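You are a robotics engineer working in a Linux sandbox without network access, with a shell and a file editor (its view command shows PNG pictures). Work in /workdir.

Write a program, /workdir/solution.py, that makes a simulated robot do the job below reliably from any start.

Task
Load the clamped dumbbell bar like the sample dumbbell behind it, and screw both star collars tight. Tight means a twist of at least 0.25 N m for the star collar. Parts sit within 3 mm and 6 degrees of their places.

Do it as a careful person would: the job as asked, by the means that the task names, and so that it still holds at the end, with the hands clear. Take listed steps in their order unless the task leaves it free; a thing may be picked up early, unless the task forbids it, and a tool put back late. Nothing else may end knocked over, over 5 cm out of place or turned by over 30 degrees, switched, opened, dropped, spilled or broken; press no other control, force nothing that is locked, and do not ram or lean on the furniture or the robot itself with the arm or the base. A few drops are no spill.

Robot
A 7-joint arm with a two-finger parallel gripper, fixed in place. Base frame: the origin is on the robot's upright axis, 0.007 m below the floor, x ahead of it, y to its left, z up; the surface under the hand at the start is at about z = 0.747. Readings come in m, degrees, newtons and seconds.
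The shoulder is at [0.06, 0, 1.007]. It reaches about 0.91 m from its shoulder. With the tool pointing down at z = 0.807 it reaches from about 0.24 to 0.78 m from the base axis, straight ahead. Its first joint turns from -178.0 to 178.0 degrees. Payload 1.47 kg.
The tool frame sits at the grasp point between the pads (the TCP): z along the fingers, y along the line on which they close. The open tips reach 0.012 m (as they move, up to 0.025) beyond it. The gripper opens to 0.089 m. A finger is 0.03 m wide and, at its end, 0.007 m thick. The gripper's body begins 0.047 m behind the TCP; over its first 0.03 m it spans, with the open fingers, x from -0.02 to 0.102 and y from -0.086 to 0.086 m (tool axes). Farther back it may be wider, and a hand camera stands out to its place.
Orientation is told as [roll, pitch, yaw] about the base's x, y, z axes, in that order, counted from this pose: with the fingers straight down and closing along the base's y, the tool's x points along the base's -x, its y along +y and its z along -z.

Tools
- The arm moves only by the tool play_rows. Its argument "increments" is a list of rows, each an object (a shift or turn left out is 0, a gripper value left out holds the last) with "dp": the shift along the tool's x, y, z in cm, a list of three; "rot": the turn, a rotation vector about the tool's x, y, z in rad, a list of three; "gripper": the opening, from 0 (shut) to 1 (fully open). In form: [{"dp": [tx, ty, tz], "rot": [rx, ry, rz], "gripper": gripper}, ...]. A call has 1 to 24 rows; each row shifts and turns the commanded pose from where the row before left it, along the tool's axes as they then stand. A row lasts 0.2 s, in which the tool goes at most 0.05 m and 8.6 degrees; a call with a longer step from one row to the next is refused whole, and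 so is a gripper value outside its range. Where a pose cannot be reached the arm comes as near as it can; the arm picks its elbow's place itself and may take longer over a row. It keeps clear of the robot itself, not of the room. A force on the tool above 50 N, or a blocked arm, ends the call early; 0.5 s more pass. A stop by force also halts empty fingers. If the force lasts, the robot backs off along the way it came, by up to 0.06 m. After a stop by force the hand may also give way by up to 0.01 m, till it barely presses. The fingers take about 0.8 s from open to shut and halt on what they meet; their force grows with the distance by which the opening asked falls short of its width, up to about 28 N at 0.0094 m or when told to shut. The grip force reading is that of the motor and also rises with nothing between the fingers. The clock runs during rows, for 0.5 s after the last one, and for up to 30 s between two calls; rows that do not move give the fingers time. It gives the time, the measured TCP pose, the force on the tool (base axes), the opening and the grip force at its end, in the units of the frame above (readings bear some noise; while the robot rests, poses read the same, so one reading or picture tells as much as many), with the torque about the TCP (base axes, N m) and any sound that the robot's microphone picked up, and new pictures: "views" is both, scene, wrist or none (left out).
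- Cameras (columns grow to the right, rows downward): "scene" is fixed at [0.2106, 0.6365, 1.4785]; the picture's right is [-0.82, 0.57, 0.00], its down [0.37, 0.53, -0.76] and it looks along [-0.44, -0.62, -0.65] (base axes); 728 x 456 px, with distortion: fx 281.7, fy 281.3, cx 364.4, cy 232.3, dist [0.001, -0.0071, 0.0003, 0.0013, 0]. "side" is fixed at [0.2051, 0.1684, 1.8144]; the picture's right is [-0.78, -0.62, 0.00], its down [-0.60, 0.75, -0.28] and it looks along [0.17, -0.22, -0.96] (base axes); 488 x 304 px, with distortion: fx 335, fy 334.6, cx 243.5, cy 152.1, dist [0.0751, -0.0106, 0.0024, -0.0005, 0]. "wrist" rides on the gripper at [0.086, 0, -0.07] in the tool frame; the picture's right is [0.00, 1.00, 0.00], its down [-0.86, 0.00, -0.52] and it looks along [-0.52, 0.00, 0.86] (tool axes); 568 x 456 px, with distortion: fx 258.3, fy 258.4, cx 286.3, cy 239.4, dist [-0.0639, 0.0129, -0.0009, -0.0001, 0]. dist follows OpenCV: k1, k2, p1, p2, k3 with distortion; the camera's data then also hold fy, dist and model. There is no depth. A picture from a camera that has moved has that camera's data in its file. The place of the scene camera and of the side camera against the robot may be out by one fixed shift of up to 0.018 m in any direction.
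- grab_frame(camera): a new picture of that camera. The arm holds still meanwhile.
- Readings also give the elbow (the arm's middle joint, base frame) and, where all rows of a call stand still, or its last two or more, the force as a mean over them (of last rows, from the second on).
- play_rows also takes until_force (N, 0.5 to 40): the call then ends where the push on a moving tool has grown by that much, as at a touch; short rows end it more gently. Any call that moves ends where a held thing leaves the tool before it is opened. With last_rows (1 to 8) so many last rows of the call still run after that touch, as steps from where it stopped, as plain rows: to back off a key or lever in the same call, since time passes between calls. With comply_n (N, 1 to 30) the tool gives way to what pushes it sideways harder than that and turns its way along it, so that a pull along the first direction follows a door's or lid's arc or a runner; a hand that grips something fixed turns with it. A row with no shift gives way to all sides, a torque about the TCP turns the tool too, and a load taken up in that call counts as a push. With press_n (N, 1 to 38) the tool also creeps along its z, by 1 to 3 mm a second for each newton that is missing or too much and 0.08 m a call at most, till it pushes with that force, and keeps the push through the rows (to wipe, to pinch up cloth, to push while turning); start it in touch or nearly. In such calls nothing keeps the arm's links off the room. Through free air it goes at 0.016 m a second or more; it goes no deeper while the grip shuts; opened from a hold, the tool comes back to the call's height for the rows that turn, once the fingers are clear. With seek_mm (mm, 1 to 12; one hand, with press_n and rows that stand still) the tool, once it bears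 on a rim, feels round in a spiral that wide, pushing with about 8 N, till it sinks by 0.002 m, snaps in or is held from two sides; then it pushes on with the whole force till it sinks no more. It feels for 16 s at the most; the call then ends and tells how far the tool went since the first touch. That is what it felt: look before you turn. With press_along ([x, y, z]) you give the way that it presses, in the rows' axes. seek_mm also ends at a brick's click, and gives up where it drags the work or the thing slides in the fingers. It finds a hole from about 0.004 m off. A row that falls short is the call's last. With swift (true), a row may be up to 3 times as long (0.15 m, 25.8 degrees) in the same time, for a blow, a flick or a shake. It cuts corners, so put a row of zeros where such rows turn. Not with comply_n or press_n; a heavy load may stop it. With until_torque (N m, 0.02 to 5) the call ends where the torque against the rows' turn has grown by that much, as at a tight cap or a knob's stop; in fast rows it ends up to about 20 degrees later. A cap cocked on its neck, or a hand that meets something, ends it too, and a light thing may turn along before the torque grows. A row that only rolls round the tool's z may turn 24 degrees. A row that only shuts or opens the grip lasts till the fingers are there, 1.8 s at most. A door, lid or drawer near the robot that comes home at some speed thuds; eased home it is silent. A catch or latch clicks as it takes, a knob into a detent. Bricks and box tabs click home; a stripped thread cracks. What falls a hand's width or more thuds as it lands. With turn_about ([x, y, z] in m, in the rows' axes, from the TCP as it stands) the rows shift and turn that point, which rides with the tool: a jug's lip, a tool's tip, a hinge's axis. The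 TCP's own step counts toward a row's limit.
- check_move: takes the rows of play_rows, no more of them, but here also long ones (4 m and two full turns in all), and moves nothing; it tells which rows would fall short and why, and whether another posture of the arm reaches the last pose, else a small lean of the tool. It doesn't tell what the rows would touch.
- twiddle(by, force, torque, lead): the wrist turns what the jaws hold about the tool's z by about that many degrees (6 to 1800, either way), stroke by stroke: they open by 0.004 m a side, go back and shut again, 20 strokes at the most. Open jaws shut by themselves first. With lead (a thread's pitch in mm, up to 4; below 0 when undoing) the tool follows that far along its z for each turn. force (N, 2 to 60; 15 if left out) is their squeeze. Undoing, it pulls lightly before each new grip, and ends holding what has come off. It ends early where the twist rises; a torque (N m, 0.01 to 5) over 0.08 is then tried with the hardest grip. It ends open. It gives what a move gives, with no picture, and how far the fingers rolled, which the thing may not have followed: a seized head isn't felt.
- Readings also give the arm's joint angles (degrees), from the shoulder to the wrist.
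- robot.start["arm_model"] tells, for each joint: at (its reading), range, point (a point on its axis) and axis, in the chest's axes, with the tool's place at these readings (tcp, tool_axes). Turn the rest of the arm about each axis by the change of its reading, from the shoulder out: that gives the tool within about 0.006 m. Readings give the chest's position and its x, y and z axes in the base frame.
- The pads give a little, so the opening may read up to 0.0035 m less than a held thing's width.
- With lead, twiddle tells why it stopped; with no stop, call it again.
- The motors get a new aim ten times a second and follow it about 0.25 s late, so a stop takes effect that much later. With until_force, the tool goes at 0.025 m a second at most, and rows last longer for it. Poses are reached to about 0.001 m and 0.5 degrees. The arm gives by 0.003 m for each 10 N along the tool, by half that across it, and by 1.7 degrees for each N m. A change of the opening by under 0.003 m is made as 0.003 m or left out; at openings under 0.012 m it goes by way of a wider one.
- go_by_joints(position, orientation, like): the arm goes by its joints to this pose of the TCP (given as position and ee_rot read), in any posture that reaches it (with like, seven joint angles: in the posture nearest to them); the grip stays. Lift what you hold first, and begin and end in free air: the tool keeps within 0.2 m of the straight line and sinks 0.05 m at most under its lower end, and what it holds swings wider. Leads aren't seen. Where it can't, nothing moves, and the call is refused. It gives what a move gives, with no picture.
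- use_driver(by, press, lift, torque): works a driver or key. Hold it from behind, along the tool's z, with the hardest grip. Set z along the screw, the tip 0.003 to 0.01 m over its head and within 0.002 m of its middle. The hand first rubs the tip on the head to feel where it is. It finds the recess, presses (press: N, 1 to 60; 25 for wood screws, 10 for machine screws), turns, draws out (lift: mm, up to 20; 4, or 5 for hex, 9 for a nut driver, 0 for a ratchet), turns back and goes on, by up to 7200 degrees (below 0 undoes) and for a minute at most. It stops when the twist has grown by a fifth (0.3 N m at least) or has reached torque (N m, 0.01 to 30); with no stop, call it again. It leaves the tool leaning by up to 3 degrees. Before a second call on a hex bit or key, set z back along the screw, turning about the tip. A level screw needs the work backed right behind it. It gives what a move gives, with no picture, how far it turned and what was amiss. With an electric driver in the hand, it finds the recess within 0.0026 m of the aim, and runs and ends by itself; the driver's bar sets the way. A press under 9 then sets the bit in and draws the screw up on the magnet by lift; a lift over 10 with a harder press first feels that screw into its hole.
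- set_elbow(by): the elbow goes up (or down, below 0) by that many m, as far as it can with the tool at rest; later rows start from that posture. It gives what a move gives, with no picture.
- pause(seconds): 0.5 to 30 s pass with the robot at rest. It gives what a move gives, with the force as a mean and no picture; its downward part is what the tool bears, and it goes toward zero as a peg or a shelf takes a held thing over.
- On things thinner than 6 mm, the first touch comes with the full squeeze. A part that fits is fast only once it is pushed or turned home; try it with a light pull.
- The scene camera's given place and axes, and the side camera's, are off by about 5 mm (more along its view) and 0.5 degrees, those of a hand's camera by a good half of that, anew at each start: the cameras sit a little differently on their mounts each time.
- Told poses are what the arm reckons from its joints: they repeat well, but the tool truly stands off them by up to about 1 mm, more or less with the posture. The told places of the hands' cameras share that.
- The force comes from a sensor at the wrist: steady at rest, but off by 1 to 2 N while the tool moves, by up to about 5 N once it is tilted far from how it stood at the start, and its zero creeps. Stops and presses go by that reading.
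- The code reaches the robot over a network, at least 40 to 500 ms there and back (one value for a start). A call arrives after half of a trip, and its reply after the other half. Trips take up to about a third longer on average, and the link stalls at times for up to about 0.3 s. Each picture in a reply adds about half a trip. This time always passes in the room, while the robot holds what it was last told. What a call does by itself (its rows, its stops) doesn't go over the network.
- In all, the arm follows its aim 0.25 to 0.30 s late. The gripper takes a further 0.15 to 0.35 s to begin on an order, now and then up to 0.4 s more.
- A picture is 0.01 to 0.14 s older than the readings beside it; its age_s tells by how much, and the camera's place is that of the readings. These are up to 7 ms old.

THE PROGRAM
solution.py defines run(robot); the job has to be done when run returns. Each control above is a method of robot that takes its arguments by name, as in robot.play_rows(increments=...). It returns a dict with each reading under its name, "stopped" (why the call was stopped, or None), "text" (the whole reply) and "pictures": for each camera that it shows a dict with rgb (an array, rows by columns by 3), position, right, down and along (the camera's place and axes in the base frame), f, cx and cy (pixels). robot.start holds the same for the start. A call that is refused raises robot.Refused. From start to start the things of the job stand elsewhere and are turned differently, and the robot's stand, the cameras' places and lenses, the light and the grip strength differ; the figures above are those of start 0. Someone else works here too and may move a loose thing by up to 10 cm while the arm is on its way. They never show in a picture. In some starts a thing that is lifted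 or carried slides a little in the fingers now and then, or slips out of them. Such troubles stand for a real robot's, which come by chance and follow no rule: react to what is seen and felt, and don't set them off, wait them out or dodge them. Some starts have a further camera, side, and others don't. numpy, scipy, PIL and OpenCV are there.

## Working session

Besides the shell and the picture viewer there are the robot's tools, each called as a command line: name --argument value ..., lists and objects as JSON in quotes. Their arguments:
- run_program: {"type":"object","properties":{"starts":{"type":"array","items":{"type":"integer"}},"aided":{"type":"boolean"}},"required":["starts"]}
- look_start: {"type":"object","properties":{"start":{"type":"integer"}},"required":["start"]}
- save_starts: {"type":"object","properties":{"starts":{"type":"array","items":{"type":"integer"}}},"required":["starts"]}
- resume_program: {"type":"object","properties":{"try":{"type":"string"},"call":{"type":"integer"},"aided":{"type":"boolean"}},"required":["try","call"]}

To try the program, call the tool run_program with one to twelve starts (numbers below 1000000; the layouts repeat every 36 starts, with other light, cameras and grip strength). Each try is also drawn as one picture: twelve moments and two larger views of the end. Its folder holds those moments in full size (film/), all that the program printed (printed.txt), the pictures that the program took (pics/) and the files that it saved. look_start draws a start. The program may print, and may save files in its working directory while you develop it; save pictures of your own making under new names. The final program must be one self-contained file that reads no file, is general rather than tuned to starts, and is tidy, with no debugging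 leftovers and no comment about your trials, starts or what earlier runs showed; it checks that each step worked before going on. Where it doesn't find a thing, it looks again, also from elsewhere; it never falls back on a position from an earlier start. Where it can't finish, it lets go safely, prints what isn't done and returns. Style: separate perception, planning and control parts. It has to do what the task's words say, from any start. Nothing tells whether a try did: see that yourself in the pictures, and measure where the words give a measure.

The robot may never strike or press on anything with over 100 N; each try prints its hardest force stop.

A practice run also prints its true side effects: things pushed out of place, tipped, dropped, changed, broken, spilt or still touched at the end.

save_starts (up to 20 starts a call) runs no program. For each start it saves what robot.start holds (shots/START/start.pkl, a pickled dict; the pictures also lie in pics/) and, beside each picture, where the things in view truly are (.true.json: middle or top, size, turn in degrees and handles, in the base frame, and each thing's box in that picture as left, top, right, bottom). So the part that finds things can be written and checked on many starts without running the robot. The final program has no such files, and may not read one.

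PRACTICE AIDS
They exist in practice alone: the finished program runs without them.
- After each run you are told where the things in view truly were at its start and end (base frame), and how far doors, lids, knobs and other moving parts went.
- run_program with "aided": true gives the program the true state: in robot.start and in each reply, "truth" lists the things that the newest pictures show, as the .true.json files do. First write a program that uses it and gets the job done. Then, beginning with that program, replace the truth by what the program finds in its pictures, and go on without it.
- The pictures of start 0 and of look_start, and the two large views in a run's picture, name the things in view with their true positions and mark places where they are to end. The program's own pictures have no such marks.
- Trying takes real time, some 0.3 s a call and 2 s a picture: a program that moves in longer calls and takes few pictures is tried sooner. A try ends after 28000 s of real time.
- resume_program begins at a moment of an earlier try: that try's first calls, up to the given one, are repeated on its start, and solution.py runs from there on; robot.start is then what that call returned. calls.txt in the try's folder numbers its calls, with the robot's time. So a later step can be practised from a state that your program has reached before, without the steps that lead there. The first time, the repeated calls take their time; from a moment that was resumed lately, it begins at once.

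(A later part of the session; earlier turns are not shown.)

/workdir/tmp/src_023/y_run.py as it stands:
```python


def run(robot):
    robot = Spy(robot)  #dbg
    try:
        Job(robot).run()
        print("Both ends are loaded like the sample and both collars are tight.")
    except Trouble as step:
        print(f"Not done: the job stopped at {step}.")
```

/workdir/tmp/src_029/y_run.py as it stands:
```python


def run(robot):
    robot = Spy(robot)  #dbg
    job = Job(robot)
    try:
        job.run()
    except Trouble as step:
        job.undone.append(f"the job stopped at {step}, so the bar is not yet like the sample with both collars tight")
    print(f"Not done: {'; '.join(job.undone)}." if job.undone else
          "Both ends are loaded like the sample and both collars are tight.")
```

```bash
cd /workdir && ls && wc -l src/*.py && cat src/a_head.py src/m_plan.py src/n_plan.py
```

```text
dev
pics
runs
shots
solution.py
src
start0
tmp
  198 src/a_head.py
  145 src/b_percept.py
  301 src/c_fit.py
  174 src/d_stray.py
  121 src/m_plan.py
  327 src/n_plan.py
  190 src/p_arm.py
  159 src/q_scout.py
  298 src/r_job.py
    8 src/y_run.py
 1921 total
"""Load the clamped dumbbell bar like the sample and screw both star collars tight.

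Lengths are in m, forces in N, torques in N m and angles in degrees, all in the base frame.
"""
from collections import namedtuple
from contextlib import contextmanager, suppress
from dataclasses import dataclass, field, replace
from functools import lru_cache
from itertools import groupby, product

import cv2
import numpy as np
from scipy.ndimage import map_coordinates
from scipy.optimize import least_squares
from scipy.spatial import ConvexHull
from scipy.spatial.transform import Rotation

# ======================================================================================
# Shapes of the things and of the hand
# ======================================================================================

# stand: height of the middle over the table while in the holder.
# reach: distance of the TCP from the middle while the part is held.
Part = namedtuple("Part", "name radius thickness stand weight reach")
RED = Part("red", 0.047, 0.011, 0.0555, 4.9, 0.045)
BLUE = Part("blue", 0.036, 0.009, 0.045, 2.45, 0.042)
YELLOW = Part("yellow", 0.028, 0.008, 0.037, 1.2, 0.0415)
COLLAR = Part("collar", 0.028, 0.018, 0.0367, 1.2, 0.0075)
PLATES = (RED, BLUE, YELLOW)
BEVEL = 0.001
HOLE_RADIUS = 0.013
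LOBE_HEIGHT = 0.0068

SLOTS = (np.arange(6) - 2.5) * 0.044
HOLDER_HALF = (0.132, 0.0455)
HOLDER_BOARD = 0.008
HOLDER_WALLS = 0.028

BAR_HEIGHT = 0.095
BAR_RADIUS = 0.0125
BAR_SHOULDER = 0.070
BAR_TIP = 0.144
THREAD_START = 0.136
THREAD_PITCH = 0.006
CLAMP_FOOT = (0.055, 0.050, 0.008)
CLAMP_HEAD = (0.024, 0.031, 0.120)
CLAMP_NECK = 0.072
CLAMP_BEVEL = 0.002
GRIP_RADIUS = 0.0145
BAR_SECTIONS = ((0.026, 0.062, GRIP_RADIUS), (0.062, BAR_SHOULDER, 0.022), (BAR_SHOULDER, BAR_TIP, BAR_RADIUS))

ROUGH_TABLE_Z = 0.742

CAMERA_IN_TOOL = np.array([0.0855, -0.001, -0.0707])
CAMERA_PITCH = 31.1
RIM_HALO = 0.0007
SIGHT_ABOVE_MIDDLE = 8
FULL_OPENING = 0.0888
# Half width, inner and outer distance from the pad, least and greatest distance from the tip.
FINGER_SECTIONS = ((0.015, 0.0, 0.007, 0.0, 0.038), (0.008, 0.0, 0.014, 0.010, 0.038),
                   (0.018, 0.003, 0.026, 0.038, 0.055), (0.018, 0.003, 0.042, 0.052, 0.085))
PALM = ((-0.02, 0.02), (-0.05, 0.05), (-0.077, -0.047))
HOUSING = ((-0.055, 0.04), (-0.065, 0.065), (-0.16, -0.077))
CAMERA_BOX = ((0.02, 0.11), (-0.04, 0.04), (-0.11, -0.06))
WRIST = ((-0.045, 0.045), (-0.045, 0.045), (-0.30, -0.16))

FINGER_HALF_WIDTH = FINGER_SECTIONS[0][0]

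CARRY_HEIGHT = 0.16
WRIST_HEIGHT = 0.19
STAND_OFF = 0.006
FINGER_ROOM = 0.018
GOOD_FIT = 0.6
TIGHT = 0.5
SAMPLE_ROLL = 0.018
STRADDLE_OPENING = 0.033
COLLAR_WIDTH = 0.053
COLLAR_OPENING = 0.064
COLLAR_OFFSET = 0.008
LOBE_ANGLE = 60
LOOK_LEANS = (0, 8, -8, 16, -16, 24, -24, 32)
WORK_LEANS = sorted(range(-36, 37, 6), key=abs)
ALL_LEANS = sorted(range(-180, 180, 10), key=abs)

X, Y, Z = np.eye(3)
UP = Z
TOOL_AT_ZERO = np.diag([-1.0, 1.0, -1.0])


class Trouble(Exception):
    """A step did not work."""


def unit(vector):
    vector = np.asarray(vector, float)
    return vector / np.linalg.norm(vector, axis=-1, keepdims=True)


def turn(axis, degrees):
    return Rotation.from_rotvec(unit(axis) * np.radians(degrees)).as_matrix()


def frame(first, second):
    """Axes, as columns, of which one runs along first and the next as near as may be along second."""
    third = unit(np.cross(first, second))
    return np.column_stack([first, np.cross(third, first), third])


def heading(degrees):
    return np.array([np.cos(np.radians(degrees)), np.sin(np.radians(degrees)), 0.0])


def yaw_of(vector):
    return float(np.degrees(np.arctan2(vector[1], vector[0])))


def tip_reach(width):
    """How far the finger tips stand beyond the TCP at this opening."""
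    return np.sqrt(0.055 ** 2 - (width / 2 - 0.009) ** 2) - 0.030


def frame_length(part):
    return 1.6 * part.radius + 0.012


def finger_blocks(width):
    """The x, y and z ranges, in the tool's axes, of the blades, ribs and links of both fingers."""
    pad, tip = width / 2, tip_reach(width)
    return [((-half, half), (side * (pad + inner), side * (pad + outer)), (tip - root, tip - end))
            for side in (-1, 1) for half, inner, outer, end, root in FINGER_SECTIONS]


def box(xs, ys, zs):
    return np.array(list(product(xs, ys, zs)), float)


def block(half_x, half_y, bottom, top, bevel=0.0):
    """Corners of an upright block with bevelled edges."""
    sizes = np.array([half_x, half_y, (top - bottom) / 2]) - bevel * (1 - np.eye(3))
    return np.vstack([box(*np.outer(size, (-1, 1))) for size in sizes]) + (top + bottom) / 2 * UP


def ring(x, radius, height, angles):
    """Points on a circle round an axis along x; the angles count from the top."""
    angles = np.radians(angles)
    return np.c_[np.full(len(angles), x), radius * np.sin(angles), height + radius * np.cos(angles)]


def disc(x0, x1, radius, height):
    """Corners of a cylinder with bevelled edges that lies along x."""
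    x0, x1 = sorted((x0, x1))
    return np.vstack([ring(x, r, height, np.arange(0, 360, 7.5)) for x, r in
                      ((x0, radius - BEVEL), (x0 + BEVEL, radius), (x1 - BEVEL, radius), (x1, radius - BEVEL))])


class Pose(namedtuple("Pose", "position axes")):
    """Where the TCP is, and the tool's axes as columns."""

    def moved(self, shift):
        return Pose(self.position + shift, self.axes)

    def swung(self, pivot, axis, degrees):
        rotation = turn(axis, degrees)
        return Pose(pivot + rotation @ (self.position - pivot), rotation @ self.axes)

    def at_height(self, z):
        return self.moved((z - self.position[2]) * UP)

    def world(self, points):
        return self.position + np.asarray(points, float) @ self.axes.T

    def local(self, points):
        return (np.asarray(points, float) - self.position) @ self.axes


@dataclass
class Place:
    """Where a thing stands on the table; its own x runs along its length."""
    origin: np.ndarray
    yaw: float

    @property
    def along(self):
        return heading(self.yaw)

    @property
    def axes(self):
        return np.column_stack([self.along, heading(self.yaw + 90), UP])

    def world(self, points):
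        return self.origin + np.asarray(points, float) @ self.axes.T

    def local(self, points):
        return (np.asarray(points, float) - self.origin) @ self.axes

    def shifted(self, change):
        return Place(self.origin + change[:3], self.yaw + np.degrees(change[3]))



# ======================================================================================
# Planning
# ======================================================================================

def upright(camera_yaw):
    """Tool axes with the fingers straight down and the camera's side toward this heading."""
    return np.column_stack([heading(camera_yaw), heading(camera_yaw - 90), -UP])


def wrap(degrees):
    return (degrees + 180) % 360 - 180


def first_or_best(options, rate):
    """The first option that rates 1 or more, or else the one that rates best, with its rating."""
    rated = []
    for option in options:
        rated.append((rate(option), option))
        if rated[-1][0] >= 1:
            break
    return max(rated, key=lambda entry: np.floor(5 * entry[0]), default=(-1, None))


class Reach:
    """Tells which poses the arm takes at ease: elbow up and bent, wrist high and far from flipping over."""
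    MOVING = [0, 1, 3, 4, 5, 6]

    def __init__(self, start):
        model, chest = start["arm_model"], np.asarray(start["chest position"])
        self.zero = np.radians(model["at"])
        self.points = np.asarray(model["point"]) + chest
        self.axes = np.asarray(model["axis"])
        self.tool = Pose(np.asarray(model["tcp"]) + chest, np.asarray(model["tool_axes"]).T)
        self.shoulder = self.points[0]

    def bearing(self, point):
        return yaw_of(point - self.shoulder)

    def outward(self, point):
        return heading(self.bearing(point))

    def _forward(self, angles):
        """The tool's pose, the Jacobian and the wrist's place."""
        rotation, shift, axes, points = np.eye(3), np.zeros(3), [], []
        steps = Rotation.from_rotvec(self.axes * (angles - self.zero)[:, None]).as_matrix()
        for axis, point, step in zip(self.axes, self.points, steps):
            axes.append(rotation @ axis)
            points.append(rotation @ point + shift)
            shift = shift + rotation @ (point - step @ point)
            rotation = rotation @ step
        tool = Pose(rotation @ self.tool.position + shift, rotation @ self.tool.axes)
        return tool, np.hstack([np.cross(axes, tool.position - np.array(points)), axes]).T, points[5]

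    def joints(self, pose):
        """Joint angles for the pose, or None where it is out of reach."""
        bearing = self.bearing(pose.position)
        angles = np.radians([bearing, 0, 0, 100, 0, 80, wrap(bearing - yaw_of(pose.axes[:, 1]) - 90)])
        for _ in range(30):
            tool, jacobian, _ = self._forward(angles)
            error = np.r_[pose.position - tool.position, Rotation.from_matrix(pose.axes @ tool.axes.T).as_rotvec()]
            if np.abs(error).max() < 1e-3:
                return np.degrees(angles)
            jacobian = jacobian[:, self.MOVING]
            change = jacobian.T @ np.linalg.solve(jacobian @ jacobian.T + 1e-4 * np.eye(6), error)
            angles[self.MOVING] += change * min(1, 0.3 / np.abs(change).max())
        return None

    def ease(self, *poses):
        """Degrees to spare at the tightest joint of the worst pose; below 0 is too tight."""
        spare = []
        for pose in poses:
            angles = self.joints(pose)
            if angles is None:
                return -90.0
            wrist_room = self._forward(np.radians(angles))[2][2] - ROUGH_TABLE_Z - WRIST_HEIGHT
            spare += [angles[3] - 42, 172 - angles[3], 80 - abs(angles[4]), angles[5] - 12, 165 - abs(angles[6]),
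                      500 * wrist_room]
        return min(spare)

    def viewpoint(self, target, distance, camera_yaw, tilt, lean_axis=None):
        """A pose that shows the target above the fingers, leaning as far as the reach calls for."""
        axes = turn(heading(camera_yaw - 90), tilt) @ upright(camera_yaw)
        sight = turn((0, 1, 0), SIGHT_ABOVE_MIDDLE - CAMERA_PITCH) @ UP
        pose = Pose(target - axes @ (CAMERA_IN_TOOL + distance * sight), axes)
        lean_axis = heading(self.bearing(target) - 90) if lean_axis is None else lean_axis
        return first_or_best((pose.swung(target, lean_axis, lean) for lean in LOOK_LEANS),
                             lambda leaning: self.ease(leaning) / 10)[1]

    def arc(self, start, end):
        """Poses from start to end that go round the shoulder and don't wind the wrist past its stop."""
        def polar(pose):
            bearing = self.bearing(pose.position)
            lean = Rotation.align_vectors([pose.axes[:, 2]], [-UP])[0]
            twist = wrap(yaw_of(lean.inv().apply(pose.axes[:, 0].copy())) - bearing)
            return np.r_[bearing, np.hypot(*(pose.position - self.shoulder)[:2]), pose.position[2], twist,
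                         turn(UP, -bearing) @ lean.as_rotvec()]

        def pose_at(bearing, radius, height, twist, *lean):
            axes = turn(UP, bearing) @ Rotation.from_rotvec(lean).as_matrix() @ upright(twist)
            return Pose(self.shoulder + radius * heading(bearing), axes).at_height(height)

        ends = polar(start), polar(end)
        fine = [pose_at(*values) for values in np.linspace(*ends, 13)]
        count = int(np.ceil(12 * max(rows_between(a, b) for a, b in zip(fine, fine[1:])) + 1e-6))
        return [pose_at(*values) for values in np.linspace(*ends, count + 1)[1:]]


def rows_between(start, end, step=0.04, degrees=8.0):
    angle = np.degrees(Rotation.from_matrix(start.axes.T @ end.axes).magnitude())
    return max(np.linalg.norm(end.position - start.position) / step, angle / degrees)


def line(start, end, step=0.03):
    """Poses on the straight way from start to end, one for each row."""
    count = int(np.ceil(rows_between(start, end, step) + 1e-6))
    twist = Rotation.from_matrix(start.axes.T @ end.axes).as_rotvec()
    return [Pose(start.position + share * (end.position - start.position),
                 start.axes @ Rotation.from_rotvec(share * twist).as_matrix())
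            for share in np.arange(1, count + 1) / count]


@lru_cache(maxsize=None)
def hand_points(width):
    """Points on the hand's surface at this opening, in the tool's axes."""
    points = []
    for ranges in [*finger_blocks(width), PALM, HOUSING, CAMERA_BOX, WRIST]:
        grids = [np.linspace(low, high, int(abs(high - low) / 0.011) + 2) for low, high in ranges]
        points += [box(*grids[:axis], ranges[axis], *grids[axis + 1:]) for axis in range(3)]
    return np.unique(np.vstack(points), axis=0)


class Obstacles:
    """Measures how far points keep from the things; below 0 they cut into one, or into the table."""
    FAR = 0.02

    def __init__(self, things):
        self.table_z = things[0].place.origin[2]
        self.solids = []
        for thing in things:
            for solid in thing.solids() + thing.trim():
                corners = thing.place.world(solid.corners)
                faces = np.unique(ConvexHull(corners).equations.round(6), axis=0)
                self.solids.append((corners.min(0) - self.FAR, corners.max(0) + self.FAR, faces))

    def gap(self, points):
        gap = self.FAR if points[:, 2].min() > self.table_z else -self.FAR
        points = points[points[:, 2] < self.table_z + CARRY_HEIGHT]
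        for low, high, faces in self.solids:
            near = points[np.all((points > low) & (points < high), axis=1)]
            if len(near):
                gap = min(gap, (near @ faces[:, :3].T + faces[:, 3]).max(1).min())
        return gap


@dataclass
class Grip:
    """A part in the jaws: its middle and the way it goes onto the bar, in the tool's axes, and the jaws' width."""
    part: Part
    middle: np.ndarray
    axis: np.ndarray
    width: float

    @property
    def opening(self):
        return min(self.width + 0.010, FULL_OPENING)

    def fits(self, width):
        return -(LOBE_HEIGHT if self.part is COLLAR else 0.0035) < width - self.width < 0.0035

    def guesses(self):
        """Where the part's middle may be, the likeliest first."""
        _, down, aside = 0.004 * frame(self.axis, Z).T
        steps = sorted(product((0, 1, -1, 2, -2, 3), (0, 1, -1)), key=lambda step: np.abs(step) @ (1, 3))
        return [self.middle + deeper * down + across * aside for deeper, across in steps]

    def pose(self, middle, axes):
        return Pose(middle - axes @ self.middle, axes)
< truncated lines 399-413 >
...rt, part.reach * Z, Y, part.thickness)]


def corner_grip(part, slant, depth, aside, width):
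    """A lying part is taken with the lower corners of the slanted fingers, this deep under its upper face."""
    up = turn(Y, 90 - slant) @ X
    corner = tip_reach(width) * Z - FINGER_HALF_WIDTH * X
    tangent = np.tan(np.radians(slant))
    ahead = min(depth * (1 / tangent - tangent) / 2, FINGER_HALF_WIDTH - 0.002)
    return Grip(part, corner + (depth - part.thickness / 2) * up + ahead * np.cross(up, Y) + aside * Y, -up, width)


def makeshift_grips(part):
    """Grips for moving a fallen part: by a side of its faces, between its hole and its rim, or across its rim."""
    by_faces = [Grip(part, tip_reach(part.thickness) * Z + np.sign(angle) * FINGER_HALF_WIDTH * X
                     + (part.radius - overlap) * turn(Y, angle) @ Z, Y, part.thickness)
                for overlap in (0.02, 0.011) for angle in (0, 45, -45, 90, -90)]
    wall, depth = part.radius - HOLE_RADIUS - (part is COLLAR) * 0.002, min(0.65 * part.thickness, 0.008)
    by_wall = [corner_grip(part, slant, depth, side * (0.01 + wall / 2), wall + 0.001)
               for slant in (52, 45, 35) for side in (1, -1)]
    across = [corner_grip(part, slant, 0.8 * part.thickness, 0, COLLAR_WIDTH if part is COLLAR else 2 * part.radius)
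              for slant in (52, 40, 28, 15, 3) if 2 * part.radius < FULL_OPENING]
    return by_faces + across[:1] + by_wall + across[1:]


def without(parts, slot):
    return [None if index == slot else part for index, part in enumerate(parts)]


def attitudes(axis, tool_axis, leans=WORK_LEANS, signs=(1, -1)):
    """Tool axes that lay a direction of the tool along an axis, and lean round that from the steepest."""
    return [turn(axis, lean) @ frame(sign * axis, 1e-6 * X - UP) @ frame(tool_axis, Z).T
            for lean in leans for sign in signs]


# The turning of a collar: the hand's axes when upright, the grip, the leans at the two ends of a stroke,
# and the lean at which the hand comes and goes.
Stroke = namedtuple("Stroke", "axes grip first last rest")
Source = namedtuple("Source", "holder slot rating pose")


class Planner:
    """Chooses poses that the arm reaches at ease and that keep the hand clear of the things."""
    AMPLE_GAP = 0.008
    AMPLE_EASE = 8
    CRAMPED = 0.3

    def __init__(self, reach, scene):
        self.reach, self.scene = reach, scene

    def hover(self, pose, part=None):
        """The pose drawn back along the fingers till they, and the part in them, pass over everything."""
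        excess = np.degrees(np.arccos(min(-pose.axes[2, 2], 1))) - max(WORK_LEANS)
        if excess > 0:
            pose = pose.swung(pose.position, np.cross(UP, pose.axes[:, 2]), excess)
        depth = part.reach + part.radius if part else tip_reach(0)
        rise = self.scene.clamp.place.origin[2] + CARRY_HEIGHT + depth - pose.position[2]
        return pose.moved(max(rise, 0) * pose.axes[:, 2] / pose.axes[2, 2])

    def retreat(self, pose, part=None):
        """Like hover, but leaning as far as the reach calls for."""
        axis = heading(self.reach.bearing(pose.position) - 90)
        return first_or_best((self.hover(pose.swung(pose.position, axis, lean), part) for lean in LOOK_LEANS),
                             lambda hover: 1.1 + self.reach.ease(hover) / 20)[1]

    def _way(self, pose, points, part):
        return np.vstack([step.world(points) for step in line(self.hover(pose, part), pose, 0.012)])

    def _rate(self, poses, points, things, part=None):
        """The first of the poses with a roomy way down to it, or else the roomiest; below 0 it is barred."""
        obstacles = Obstacles(things)

        def rate(pose):
            ease = self.reach.ease(pose, self.hover(pose, part)) / self.AMPLE_EASE
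            return -np.inf if ease < 0 else min(ease, obstacles.gap(self._way(pose, points, part)) / self.AMPLE_GAP)

        return first_or_best(poses, rate)

    def _choose(self, what, *choice):
        rating, pose = self._rate(*choice)
        if rating < 0:
            raise Trouble(f"there is no room to {what}")
        return pose

    def _corridor(self, side, part):
        """Points round the room that a part needs on its way onto the bar."""
        distances = np.arange(BAR_TIP + STAND_OFF + part.thickness, self.scene.stack_face(side) - 0.002, -0.004)
        return self.scene.clamp.place.world(np.vstack(
            [ring(side * distance, radius, BAR_HEIGHT, np.arange(0, 360, 10))
             for distance in distances for radius in (part.radius, part.radius / 2)]))

    def _stock(self):
        return [(holder, slot) for holder in self.scene.holders for slot, part in enumerate(holder.parts) if part]

    def _distance(self, side, holder, slot):
        return np.linalg.norm(holder.middle(slot) - self.scene.on_bar(side, (BAR_SHOULDER + BAR_TIP) / 2))

    def sides(self):
        """The bar's ends, the roomier first: loading it takes away the parts that crowd the other."""
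        return sorted((-1, 1), key=lambda side: -min(self._distance(side, *source) for source in self._stock()))

    def _crowds(self, side, holder, slot):
        """Whether a plate is in the way of this end's load, or that load in the way of the hand that takes a collar."""
        if holder.parts[slot] is COLLAR:
            return self._distance(side, holder, slot) < 0.135
        alone = [part if index == slot else None for index, part in enumerate(holder.parts)]
        return Obstacles([Holder(holder.place, alone)]).gap(self._corridor(side, RED)) < 0.008

    def source(self, grip, side):
        """Where to take a part for this end from: one that crowds the other end, or else the nearest."""
        sources = []
        stock = sorted(self._stock(), key=lambda at: (not self._crowds(-side, *at), self._distance(side, *at)))
        for holder, slot in stock:
            if holder.parts[slot] is grip.part and all(source.rating < self.CRAMPED for source in sources):
                poses = [grip.pose(holder.middle(slot), axes) for axes in attitudes(holder.place.along, grip.axis)]
                things = [*self.scene.besides(holder), replace(holder, parts=without(holder.parts, slot))]
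                sources.append(Source(holder, slot, *self._rate(poses, grip.points(), things, grip.part)))
        if not sources:
            raise Trouble(f"no {grip.part.name} part is left in the holders")
        return max(sources, key=lambda source: source.rating)

    def rescue(self, stray, wanted, misses):
        """The grip, the wanted one if it can be, and the pose for taking up a fallen part; unlike those that missed."""
        clamp, options = Obstacles([self.scene.clamp]), []
        for grip in [wanted, *makeshift_grips(stray.part)]:
            poses = (grip.pose(stray.middle, axes) for axes in attitudes(stray.axis, grip.axis, ALL_LEANS)
                     if axes[2, 2] < -0.45)
            poses = (pose for pose in poses if all(rows_between(miss, pose, 0.01, 35) > 1 for miss in misses)
                     and clamp.gap(self._way(pose.moved(0.003 * UP), grip.part_points(), grip.part)) > -0.003)
            options.append((*self._rate(poses, hand_points(grip.opening), self.scene.things, grip.part), grip))
            if options[-1][0] > self.CRAMPED:
                break
        rating, pose, grip = max(options, key=lambda option: option[0])
        if rating < -0.3:
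            raise Trouble(f"there is no room to take up the fallen {stray.part.name} part")
        return grip, pose

    def _free_spots(self):
        """Spots on the table where the hand can work straight down: the roomiest first, and of these the hindmost."""
        taken = np.vstack([thing.place.world(thing.outline() * (1, 1, 0)) for thing in self.scene.things])
        return sorted((spot for spot in self.scene.table_spots
                       if self.reach.ease(self.hover(Pose(spot, upright(self.reach.bearing(spot))), RED)) > 8),
                      key=lambda spot: (-np.linalg.norm(taken - spot, axis=1).min(initial=0.11),
                                        np.linalg.norm(self.scene.sample.place.origin - spot)))

    def parking(self, grip):
        """The pose that stands the held part up on a free spot, or else lays it down there."""
        for axis, height in ((X, grip.part.radius), (-UP, grip.part.thickness / 2)):
            axes, = attitudes(axis, grip.axis, [0], [1])
            poses = [grip.pose(spot + height * UP, turn(UP, yaw) @ axes)
                     for spot in self._free_spots()[:5] for yaw in range(0, 360, 20)]
            with suppress(Trouble):
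                return self._choose("let go", poses, hand_points(grip.opening), self.scene.things, grip.part)
        raise Trouble("there is no room to set a part down")

    def offer(self, grip, side):
        """The tool's axes for bringing a plate to the bar's tip."""
        middle = self.scene.on_bar(side, BAR_TIP + STAND_OFF + grip.part.thickness / 2)
        poses = [grip.pose(middle, axes) for axes in attitudes(self.scene.inward(side), grip.axis)]
        return self._choose("put a plate on the bar", poses, grip.points(), self.scene.loose, grip.part).axes

    def run_up(self, grip, side, pose):
        """Where to come down on the way to this pose at the bar's tip: as far off as there is room for."""
        for _ in range(5):
            farther = pose.moved(-STAND_OFF * self.scene.inward(side))
            if self._rate([farther], grip.points(), self.scene.loose, grip.part)[0] > self.CRAMPED:
                pose = farther
        return pose

    def straddle(self, side, face):
        """The pose with a finger on each side of the bar, just touching a face this far out."""
        middle = self.scene.on_bar(side, face + FINGER_HALF_WIDTH)
        poses = [Pose(middle - 0.013 * axes[:, 2], axes) for axes in attitudes(self.scene.inward(side), X)]
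        return self._choose("push along the bar", poses, hand_points(STRADDLE_OPENING), self.scene.loose)

    def stroke(self, side):
        """The widest swing round the bar that the arm and the things nearby leave for turning the collar."""
        obstacles, inward = Obstacles(self.scene.loose), self.scene.inward(side)
        ends = [self.scene.on_bar(side, face + COLLAR.thickness / 2)
                for face in (BAR_TIP + STAND_OFF, self.scene.seat(side))]
        strokes = []
        for grip in square_grips(COLLAR):
            axes, = attitudes(inward, grip.axis, [0], [1])

            def poses(lean):
                return [grip.pose(end, turn(inward, lean) @ axes) for end in ends]

            def is_free(lean):
                return (self.reach.ease(*poses(lean)) >= 0
                        and obstacles.gap(np.vstack([pose.world(grip.points()) for pose in poses(lean)])) > 0.004)

            def headroom(lean):
                return self.reach.ease(*(self.hover(pose, COLLAR) for pose in poses(lean))) / self.AMPLE_EASE

            for free, leans in groupby(range(-48, 49, 2), is_free):
                leans = list(leans)
                if free and leans[-1] - leans[0] >= 10:
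                    spare = max(leans[-1] - leans[0] - LOBE_ANGLE, 0) / 2
                    rest = first_or_best(sorted(leans, key=abs), headroom)[1]
                    strokes.append(Stroke(axes, grip, leans[0] + spare, leans[-1] - spare, rest))
        if not strokes:
            raise Trouble("there is no room to turn the collar")
        return max(strokes, key=lambda stroke: stroke.last - stroke.first)

    def _least_shift(self, thing, cures):
        others, outline = Obstacles(self.scene.besides(thing)), thing.place.world(thing.outline())
        spacing = min(others.gap(outline), 0.003)
        swings, distances = range(0, 360, 15), np.arange(0.006, 0.1, 0.002)
        if thing is self.scene.sample:
            swings, distances = (-90, 90), SAMPLE_ROLL * np.arange(1, 3)
        ways = sorted((heading(thing.place.yaw + swing) for swing in swings),
                      key=self.reach.outward(thing.place.origin).dot)
        for distance, way in product(distances, ways):
            if cures(distance * way) and others.gap(outline + distance * way) >= spacing:
                return thing, distance * way
        raise Trouble("there is no room round the bar")

    def hindrance(self, grip, side, source):
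        """A loose thing that has to give way before the part can go onto the bar, and its shift; or None."""
        corridor = self._corridor(side, grip.part)
        for thing in self.scene.loose:
            own, margin = Obstacles([thing]), 0.003 if thing is self.scene.sample else 0.008
            if own.gap(corridor) < 0.0025:
                return self._least_shift(thing, lambda shift: own.gap(corridor - shift) > margin)
        holder, others = source.holder, Obstacles(self.scene.besides(source.holder))
        poses = [grip.pose(holder.middle(source.slot), axes) for axes in attitudes(holder.place.along, grip.axis, [0])]
        ways = [self._way(pose, grip.points(), grip.part) for pose in poses]

        def is_free(shift):
            return any(others.gap(way + shift) > 0.006 and self.reach.ease(self.hover(pose.moved(shift), grip.part)) > 4
                       for pose, way in zip(poses, ways))

        return None if source.rating >= self.CRAMPED or is_free(0) else self._least_shift(holder, is_free)

    def on_sample(self, shift):
        """The pose with the shut fingers' lowest edge on top of the sample's largest plate."""
        place, poses = self.scene.sample.place, []
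        for axes, side in product(attitudes(place.along, Y, WORK_LEANS[5:]), (-1, 1)):
            top = place.world((side * (BAR_SHOULDER + 0.007), 0, 2 * RED.radius + STAND_OFF)) - shift / 2
            poses.append(Pose(top - axes @ (-np.sign(axes[2, 0]) * FINGER_HALF_WIDTH, 0, tip_reach(0)), axes))
        return self._choose("roll the sample", [pose for pose in poses if self.reach.ease(pose.moved(2 * shift)) > 4],
                            hand_points(0.0), self.scene.things)

    def frame_hold(self, holder):
        """The pose and opening with which to take a holder by a slot's frame near its middle."""
        for slot in np.argsort(np.abs(SLOTS)):
            if holder.frames[slot] in (COLLAR, YELLOW):
                length = frame_length(holder.frames[slot])
                tips, opening = holder.place.world((SLOTS[slot], 0, HOLDER_BOARD + 0.005)), length + 0.009
                poses = [Pose(tips - tip_reach(length) * axes[:, 2], axes).swung(tips, axes[:, 1], nod)
                         for nod in (0, 5, 10) for axes in attitudes(holder.place.along, X, [0])]
                things = [*self.scene.besides(holder), replace(holder, frames=without(holder.frames, slot))]
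                with suppress(Trouble):
                    return self._choose("grip", poses, hand_points(opening), things), opening
        raise Trouble("there is no room to move a holder")
```

```bash
cd /workdir && cat src/p_arm.py src/y_run.py
```

```text
# ======================================================================================
# Control
# ======================================================================================

REST = [None] * 3


class Arm:
    """Moves the tool. Rows count from the commanded pose, which is tracked here as aim."""

    def __init__(self, robot, reach):
        self.robot, self.reach = robot, reach
        self.reading = robot.start
        self.aim, self.holding = self.pose, False

    @property
    def pose(self):
        axes = Rotation.from_euler("xyz", self.reading["ee_rot"], degrees=True).as_matrix() @ TOOL_AT_ZERO
        return Pose(np.asarray(self.reading["position"], float), axes)

    @property
    def force(self):
        return np.asarray(self.reading.get("mean force", self.reading["wrist_force"]), float)

    @property
    def torque(self):
        return np.asarray(self.reading["torque"], float)

    @property
    def width(self):
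        return self.reading["width"]

    def _row(self, step):
        if step is None:
            return {}
        if not isinstance(step, Pose):
            self.holding = False
            return {"gripper": float(np.clip(step / FULL_OPENING, 0, 1))}
        before, self.aim = self.aim, step
        return {"dp": (100 * before.local(step.position)).tolist(),
                "rot": Rotation.from_matrix(before.axes.T @ step.axes).as_rotvec().tolist()}

    def play(self, steps, **limits):
        """Run steps: a pose, an opening or None for a rest. Tells whether a stop ended them."""
        for first in range(0, len(steps), 24):
            rows = [self._row(step) for step in steps[first:first + 24]]
            self.reading = self.robot.play_rows(increments=rows, **limits)
            stop, fell_short = self.reading["stopped"] or "", "out of reach" in self.reading["text"]
            if stop or fell_short:
                self.aim = self.pose
            if self.holding and ("left the tool" in stop or self.width < 0.003):
                self.holding = False
                raise Trouble("the part has slipped out of the fingers")
            if fell_short:
                raise Trouble("a pose is out of reach")
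            if stop:
                return True
        return False

    def grasp(self, grip):
        self.play([0.0])
        if not grip.fits(self.width):
            raise Trouble(f"the fingers closed to {1000 * self.width:.0f} mm")
        self.holding = True

    def recentre(self, share=0.5):
        """At rest in free air the measured pose shows where the commanded one has crept to."""
        twist = Rotation.from_matrix(self.aim.axes.T @ self.pose.axes).as_rotvec()
        self.aim = Pose(self.aim.position + share * (self.pose.position - self.aim.position),
                        self.aim.axes @ Rotation.from_rotvec(share * twist).as_matrix())

    def jump(self, pose):
        """Go by the joints, into the posture that the plans count on."""
        angles = Rotation.from_matrix(pose.axes @ TOOL_AT_ZERO).as_euler("xyz", degrees=True)
        joints = self.reach.joints(pose)
        if joints is None:
            raise Trouble("a pose is out of reach")
        self.reading = self.robot.go_by_joints(position=pose.position.tolist(), orientation=angles.tolist(),
                                               like=joints.tolist())
        self.aim = self.pose
        self.play(REST)

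    def go(self, steps):
        if self.play(steps + REST):
            raise Trouble("the arm was stopped on its way: " + self.reading["stopped"])

    def move(self, pose):
        """Go straight."""
        self.go(line(self.aim, pose))

    def feel(self, pose, force, step=0.005):
        """Go straight and slowly. Tells whether the tool met this force on the way."""
        return self.play(line(self.aim, pose, step), until_force=force)

    def bear_down(self, force):
        """Sink onto what is just under the fingers till it bears this force."""
        self.play(REST)
        unloaded = self.force
        self.feel(self.aim.moved(-3 * STAND_OFF * UP), 4, 0.001)
        for _ in range(6):
            self.play([self.aim.moved(-0.002 * UP)] + REST)
            if (self.force - unloaded)[2] > force:
                return
        raise Trouble("there is nothing under the fingers")

    def travel(self, pose, opening=None):
        """Go through the free air over the things, and straighten the arm's swivel where it has wandered."""
        self.go([opening] + self.reach.arc(self.aim, pose))
        if abs(self.reading["joint angles"][2]) > 12:
            with suppress(self.robot.Refused):
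                self.jump(pose)
        self.recentre()


class Spanner:
    """Works the hand like a spanner on one collar. face is how far out the collar's inner face stands."""

    def __init__(self, arm, scene, side, stroke, face):
        self.arm, self.stroke, self.face = arm, stroke, face
        self.inward, self.bar_middle, self.seat = scene.inward(side), scene.on_bar(side, 0), scene.seat(side)
        self.free_torques = {}

    @property
    def lean(self):
        return np.degrees(Rotation.from_matrix(self.arm.aim.axes @ self.stroke.axes.T).as_rotvec() @ self.inward)

    @property
    def twist(self):
        return self.free_torque(self.lean) - self.arm.torque @ self.inward

    def free_torque(self, lean):
        """What the sensor shows at this lean when nothing resists."""
        return np.interp(lean, *zip(*sorted(self.free_torques.items())))

    def pose(self, lean):
        middle = self.bar_middle - (self.face + COLLAR.thickness / 2) * self.inward
        return self.stroke.grip.pose(middle, turn(self.inward, lean) @ self.stroke.axes)

    def swing(self, lean, opening=COLLAR_OPENING):
        """Set the opening and go freely round the bar's axis to this lean."""
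        leans = np.linspace(self.lean, lean, int(abs(lean - self.lean) / 7.5) + 2)
        self.arm.go([opening, None, *map(self.pose, leans[1:])])
        self.arm.recentre()
        self.free_torques[lean] = self.arm.torque @ self.inward

    def screw(self, degrees, pace, limit=None):
        """Turn on along the thread, pace degrees a row. Tells whether the twist grew by the limit."""
        lean, face, poses = self.lean, self.face, []
        for angle in np.linspace(0, degrees, int(np.ceil(degrees / pace)) + 1)[1:]:
            self.face = max(face - THREAD_PITCH * angle / 360, self.seat)
            poses.append(self.pose(lean + angle))
        if limit is None:
            return self.arm.play(poses + [None, None])
        drift = max(self.free_torque(lean) - self.free_torque(lean + degrees), 0) * min(24 / len(poses), 1)
        stopped = self.arm.play(poses, until_torque=limit + drift)
        self.face = max(face - THREAD_PITCH * (self.lean - lean) / 360, self.seat)
        return stopped or self.twist > limit

    def full_stroke(self):
        """Take hold anew and turn; slowly when the seat is near. Tells whether the collar resisted."""
        self.swing(self.stroke.first)
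        self.arm.grasp(self.stroke.grip)
        pace, limit = (5, 0.45) if self.face - self.seat > 0.002 else (1.25, 0.3)
        return self.screw(self.stroke.last - self.stroke.first, pace, limit)

    def nip_up(self):
        """Turn on in small steps. Tells whether the collar has stood the full twist three times."""
        firm = 0
        for _ in range(16):
            self.screw(0.5, 0.5)
            print("    twist %.2f w=%.1f" % (self.twist, 1000 * self.arm.width))  #dbg
            firm += self.twist > TIGHT
            if firm == 3:
                return True
        return False

    def catch_thread(self):
        """Turn the collar into the thread and try it with a pull, which takes it off the bar if it has not caught."""
        for _ in range(3):
            if self.lean < self.stroke.last - 4:
                self.screw(self.stroke.last - self.lean, 4, 0.5)
        relaxed = self.arm.aim
        self.arm.play([None])
        caught = self.arm.feel(relaxed.moved(-0.013 * self.inward), 8, 0.001)
        print("  pull", caught, np.round(1000 * (self.arm.pose.position - relaxed.position) @ self.inward, 1))  #dbg
        if caught:
            self.arm.play([relaxed, None])
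        return caught


def run(robot):
    robot = Spy(robot)  #dbg
    job = Job(robot)
    job.run()
    print(f"Not done: {'; '.join(job.undone)}." if job.undone else
          "Both ends are loaded like the sample and both collars are tight.")
```

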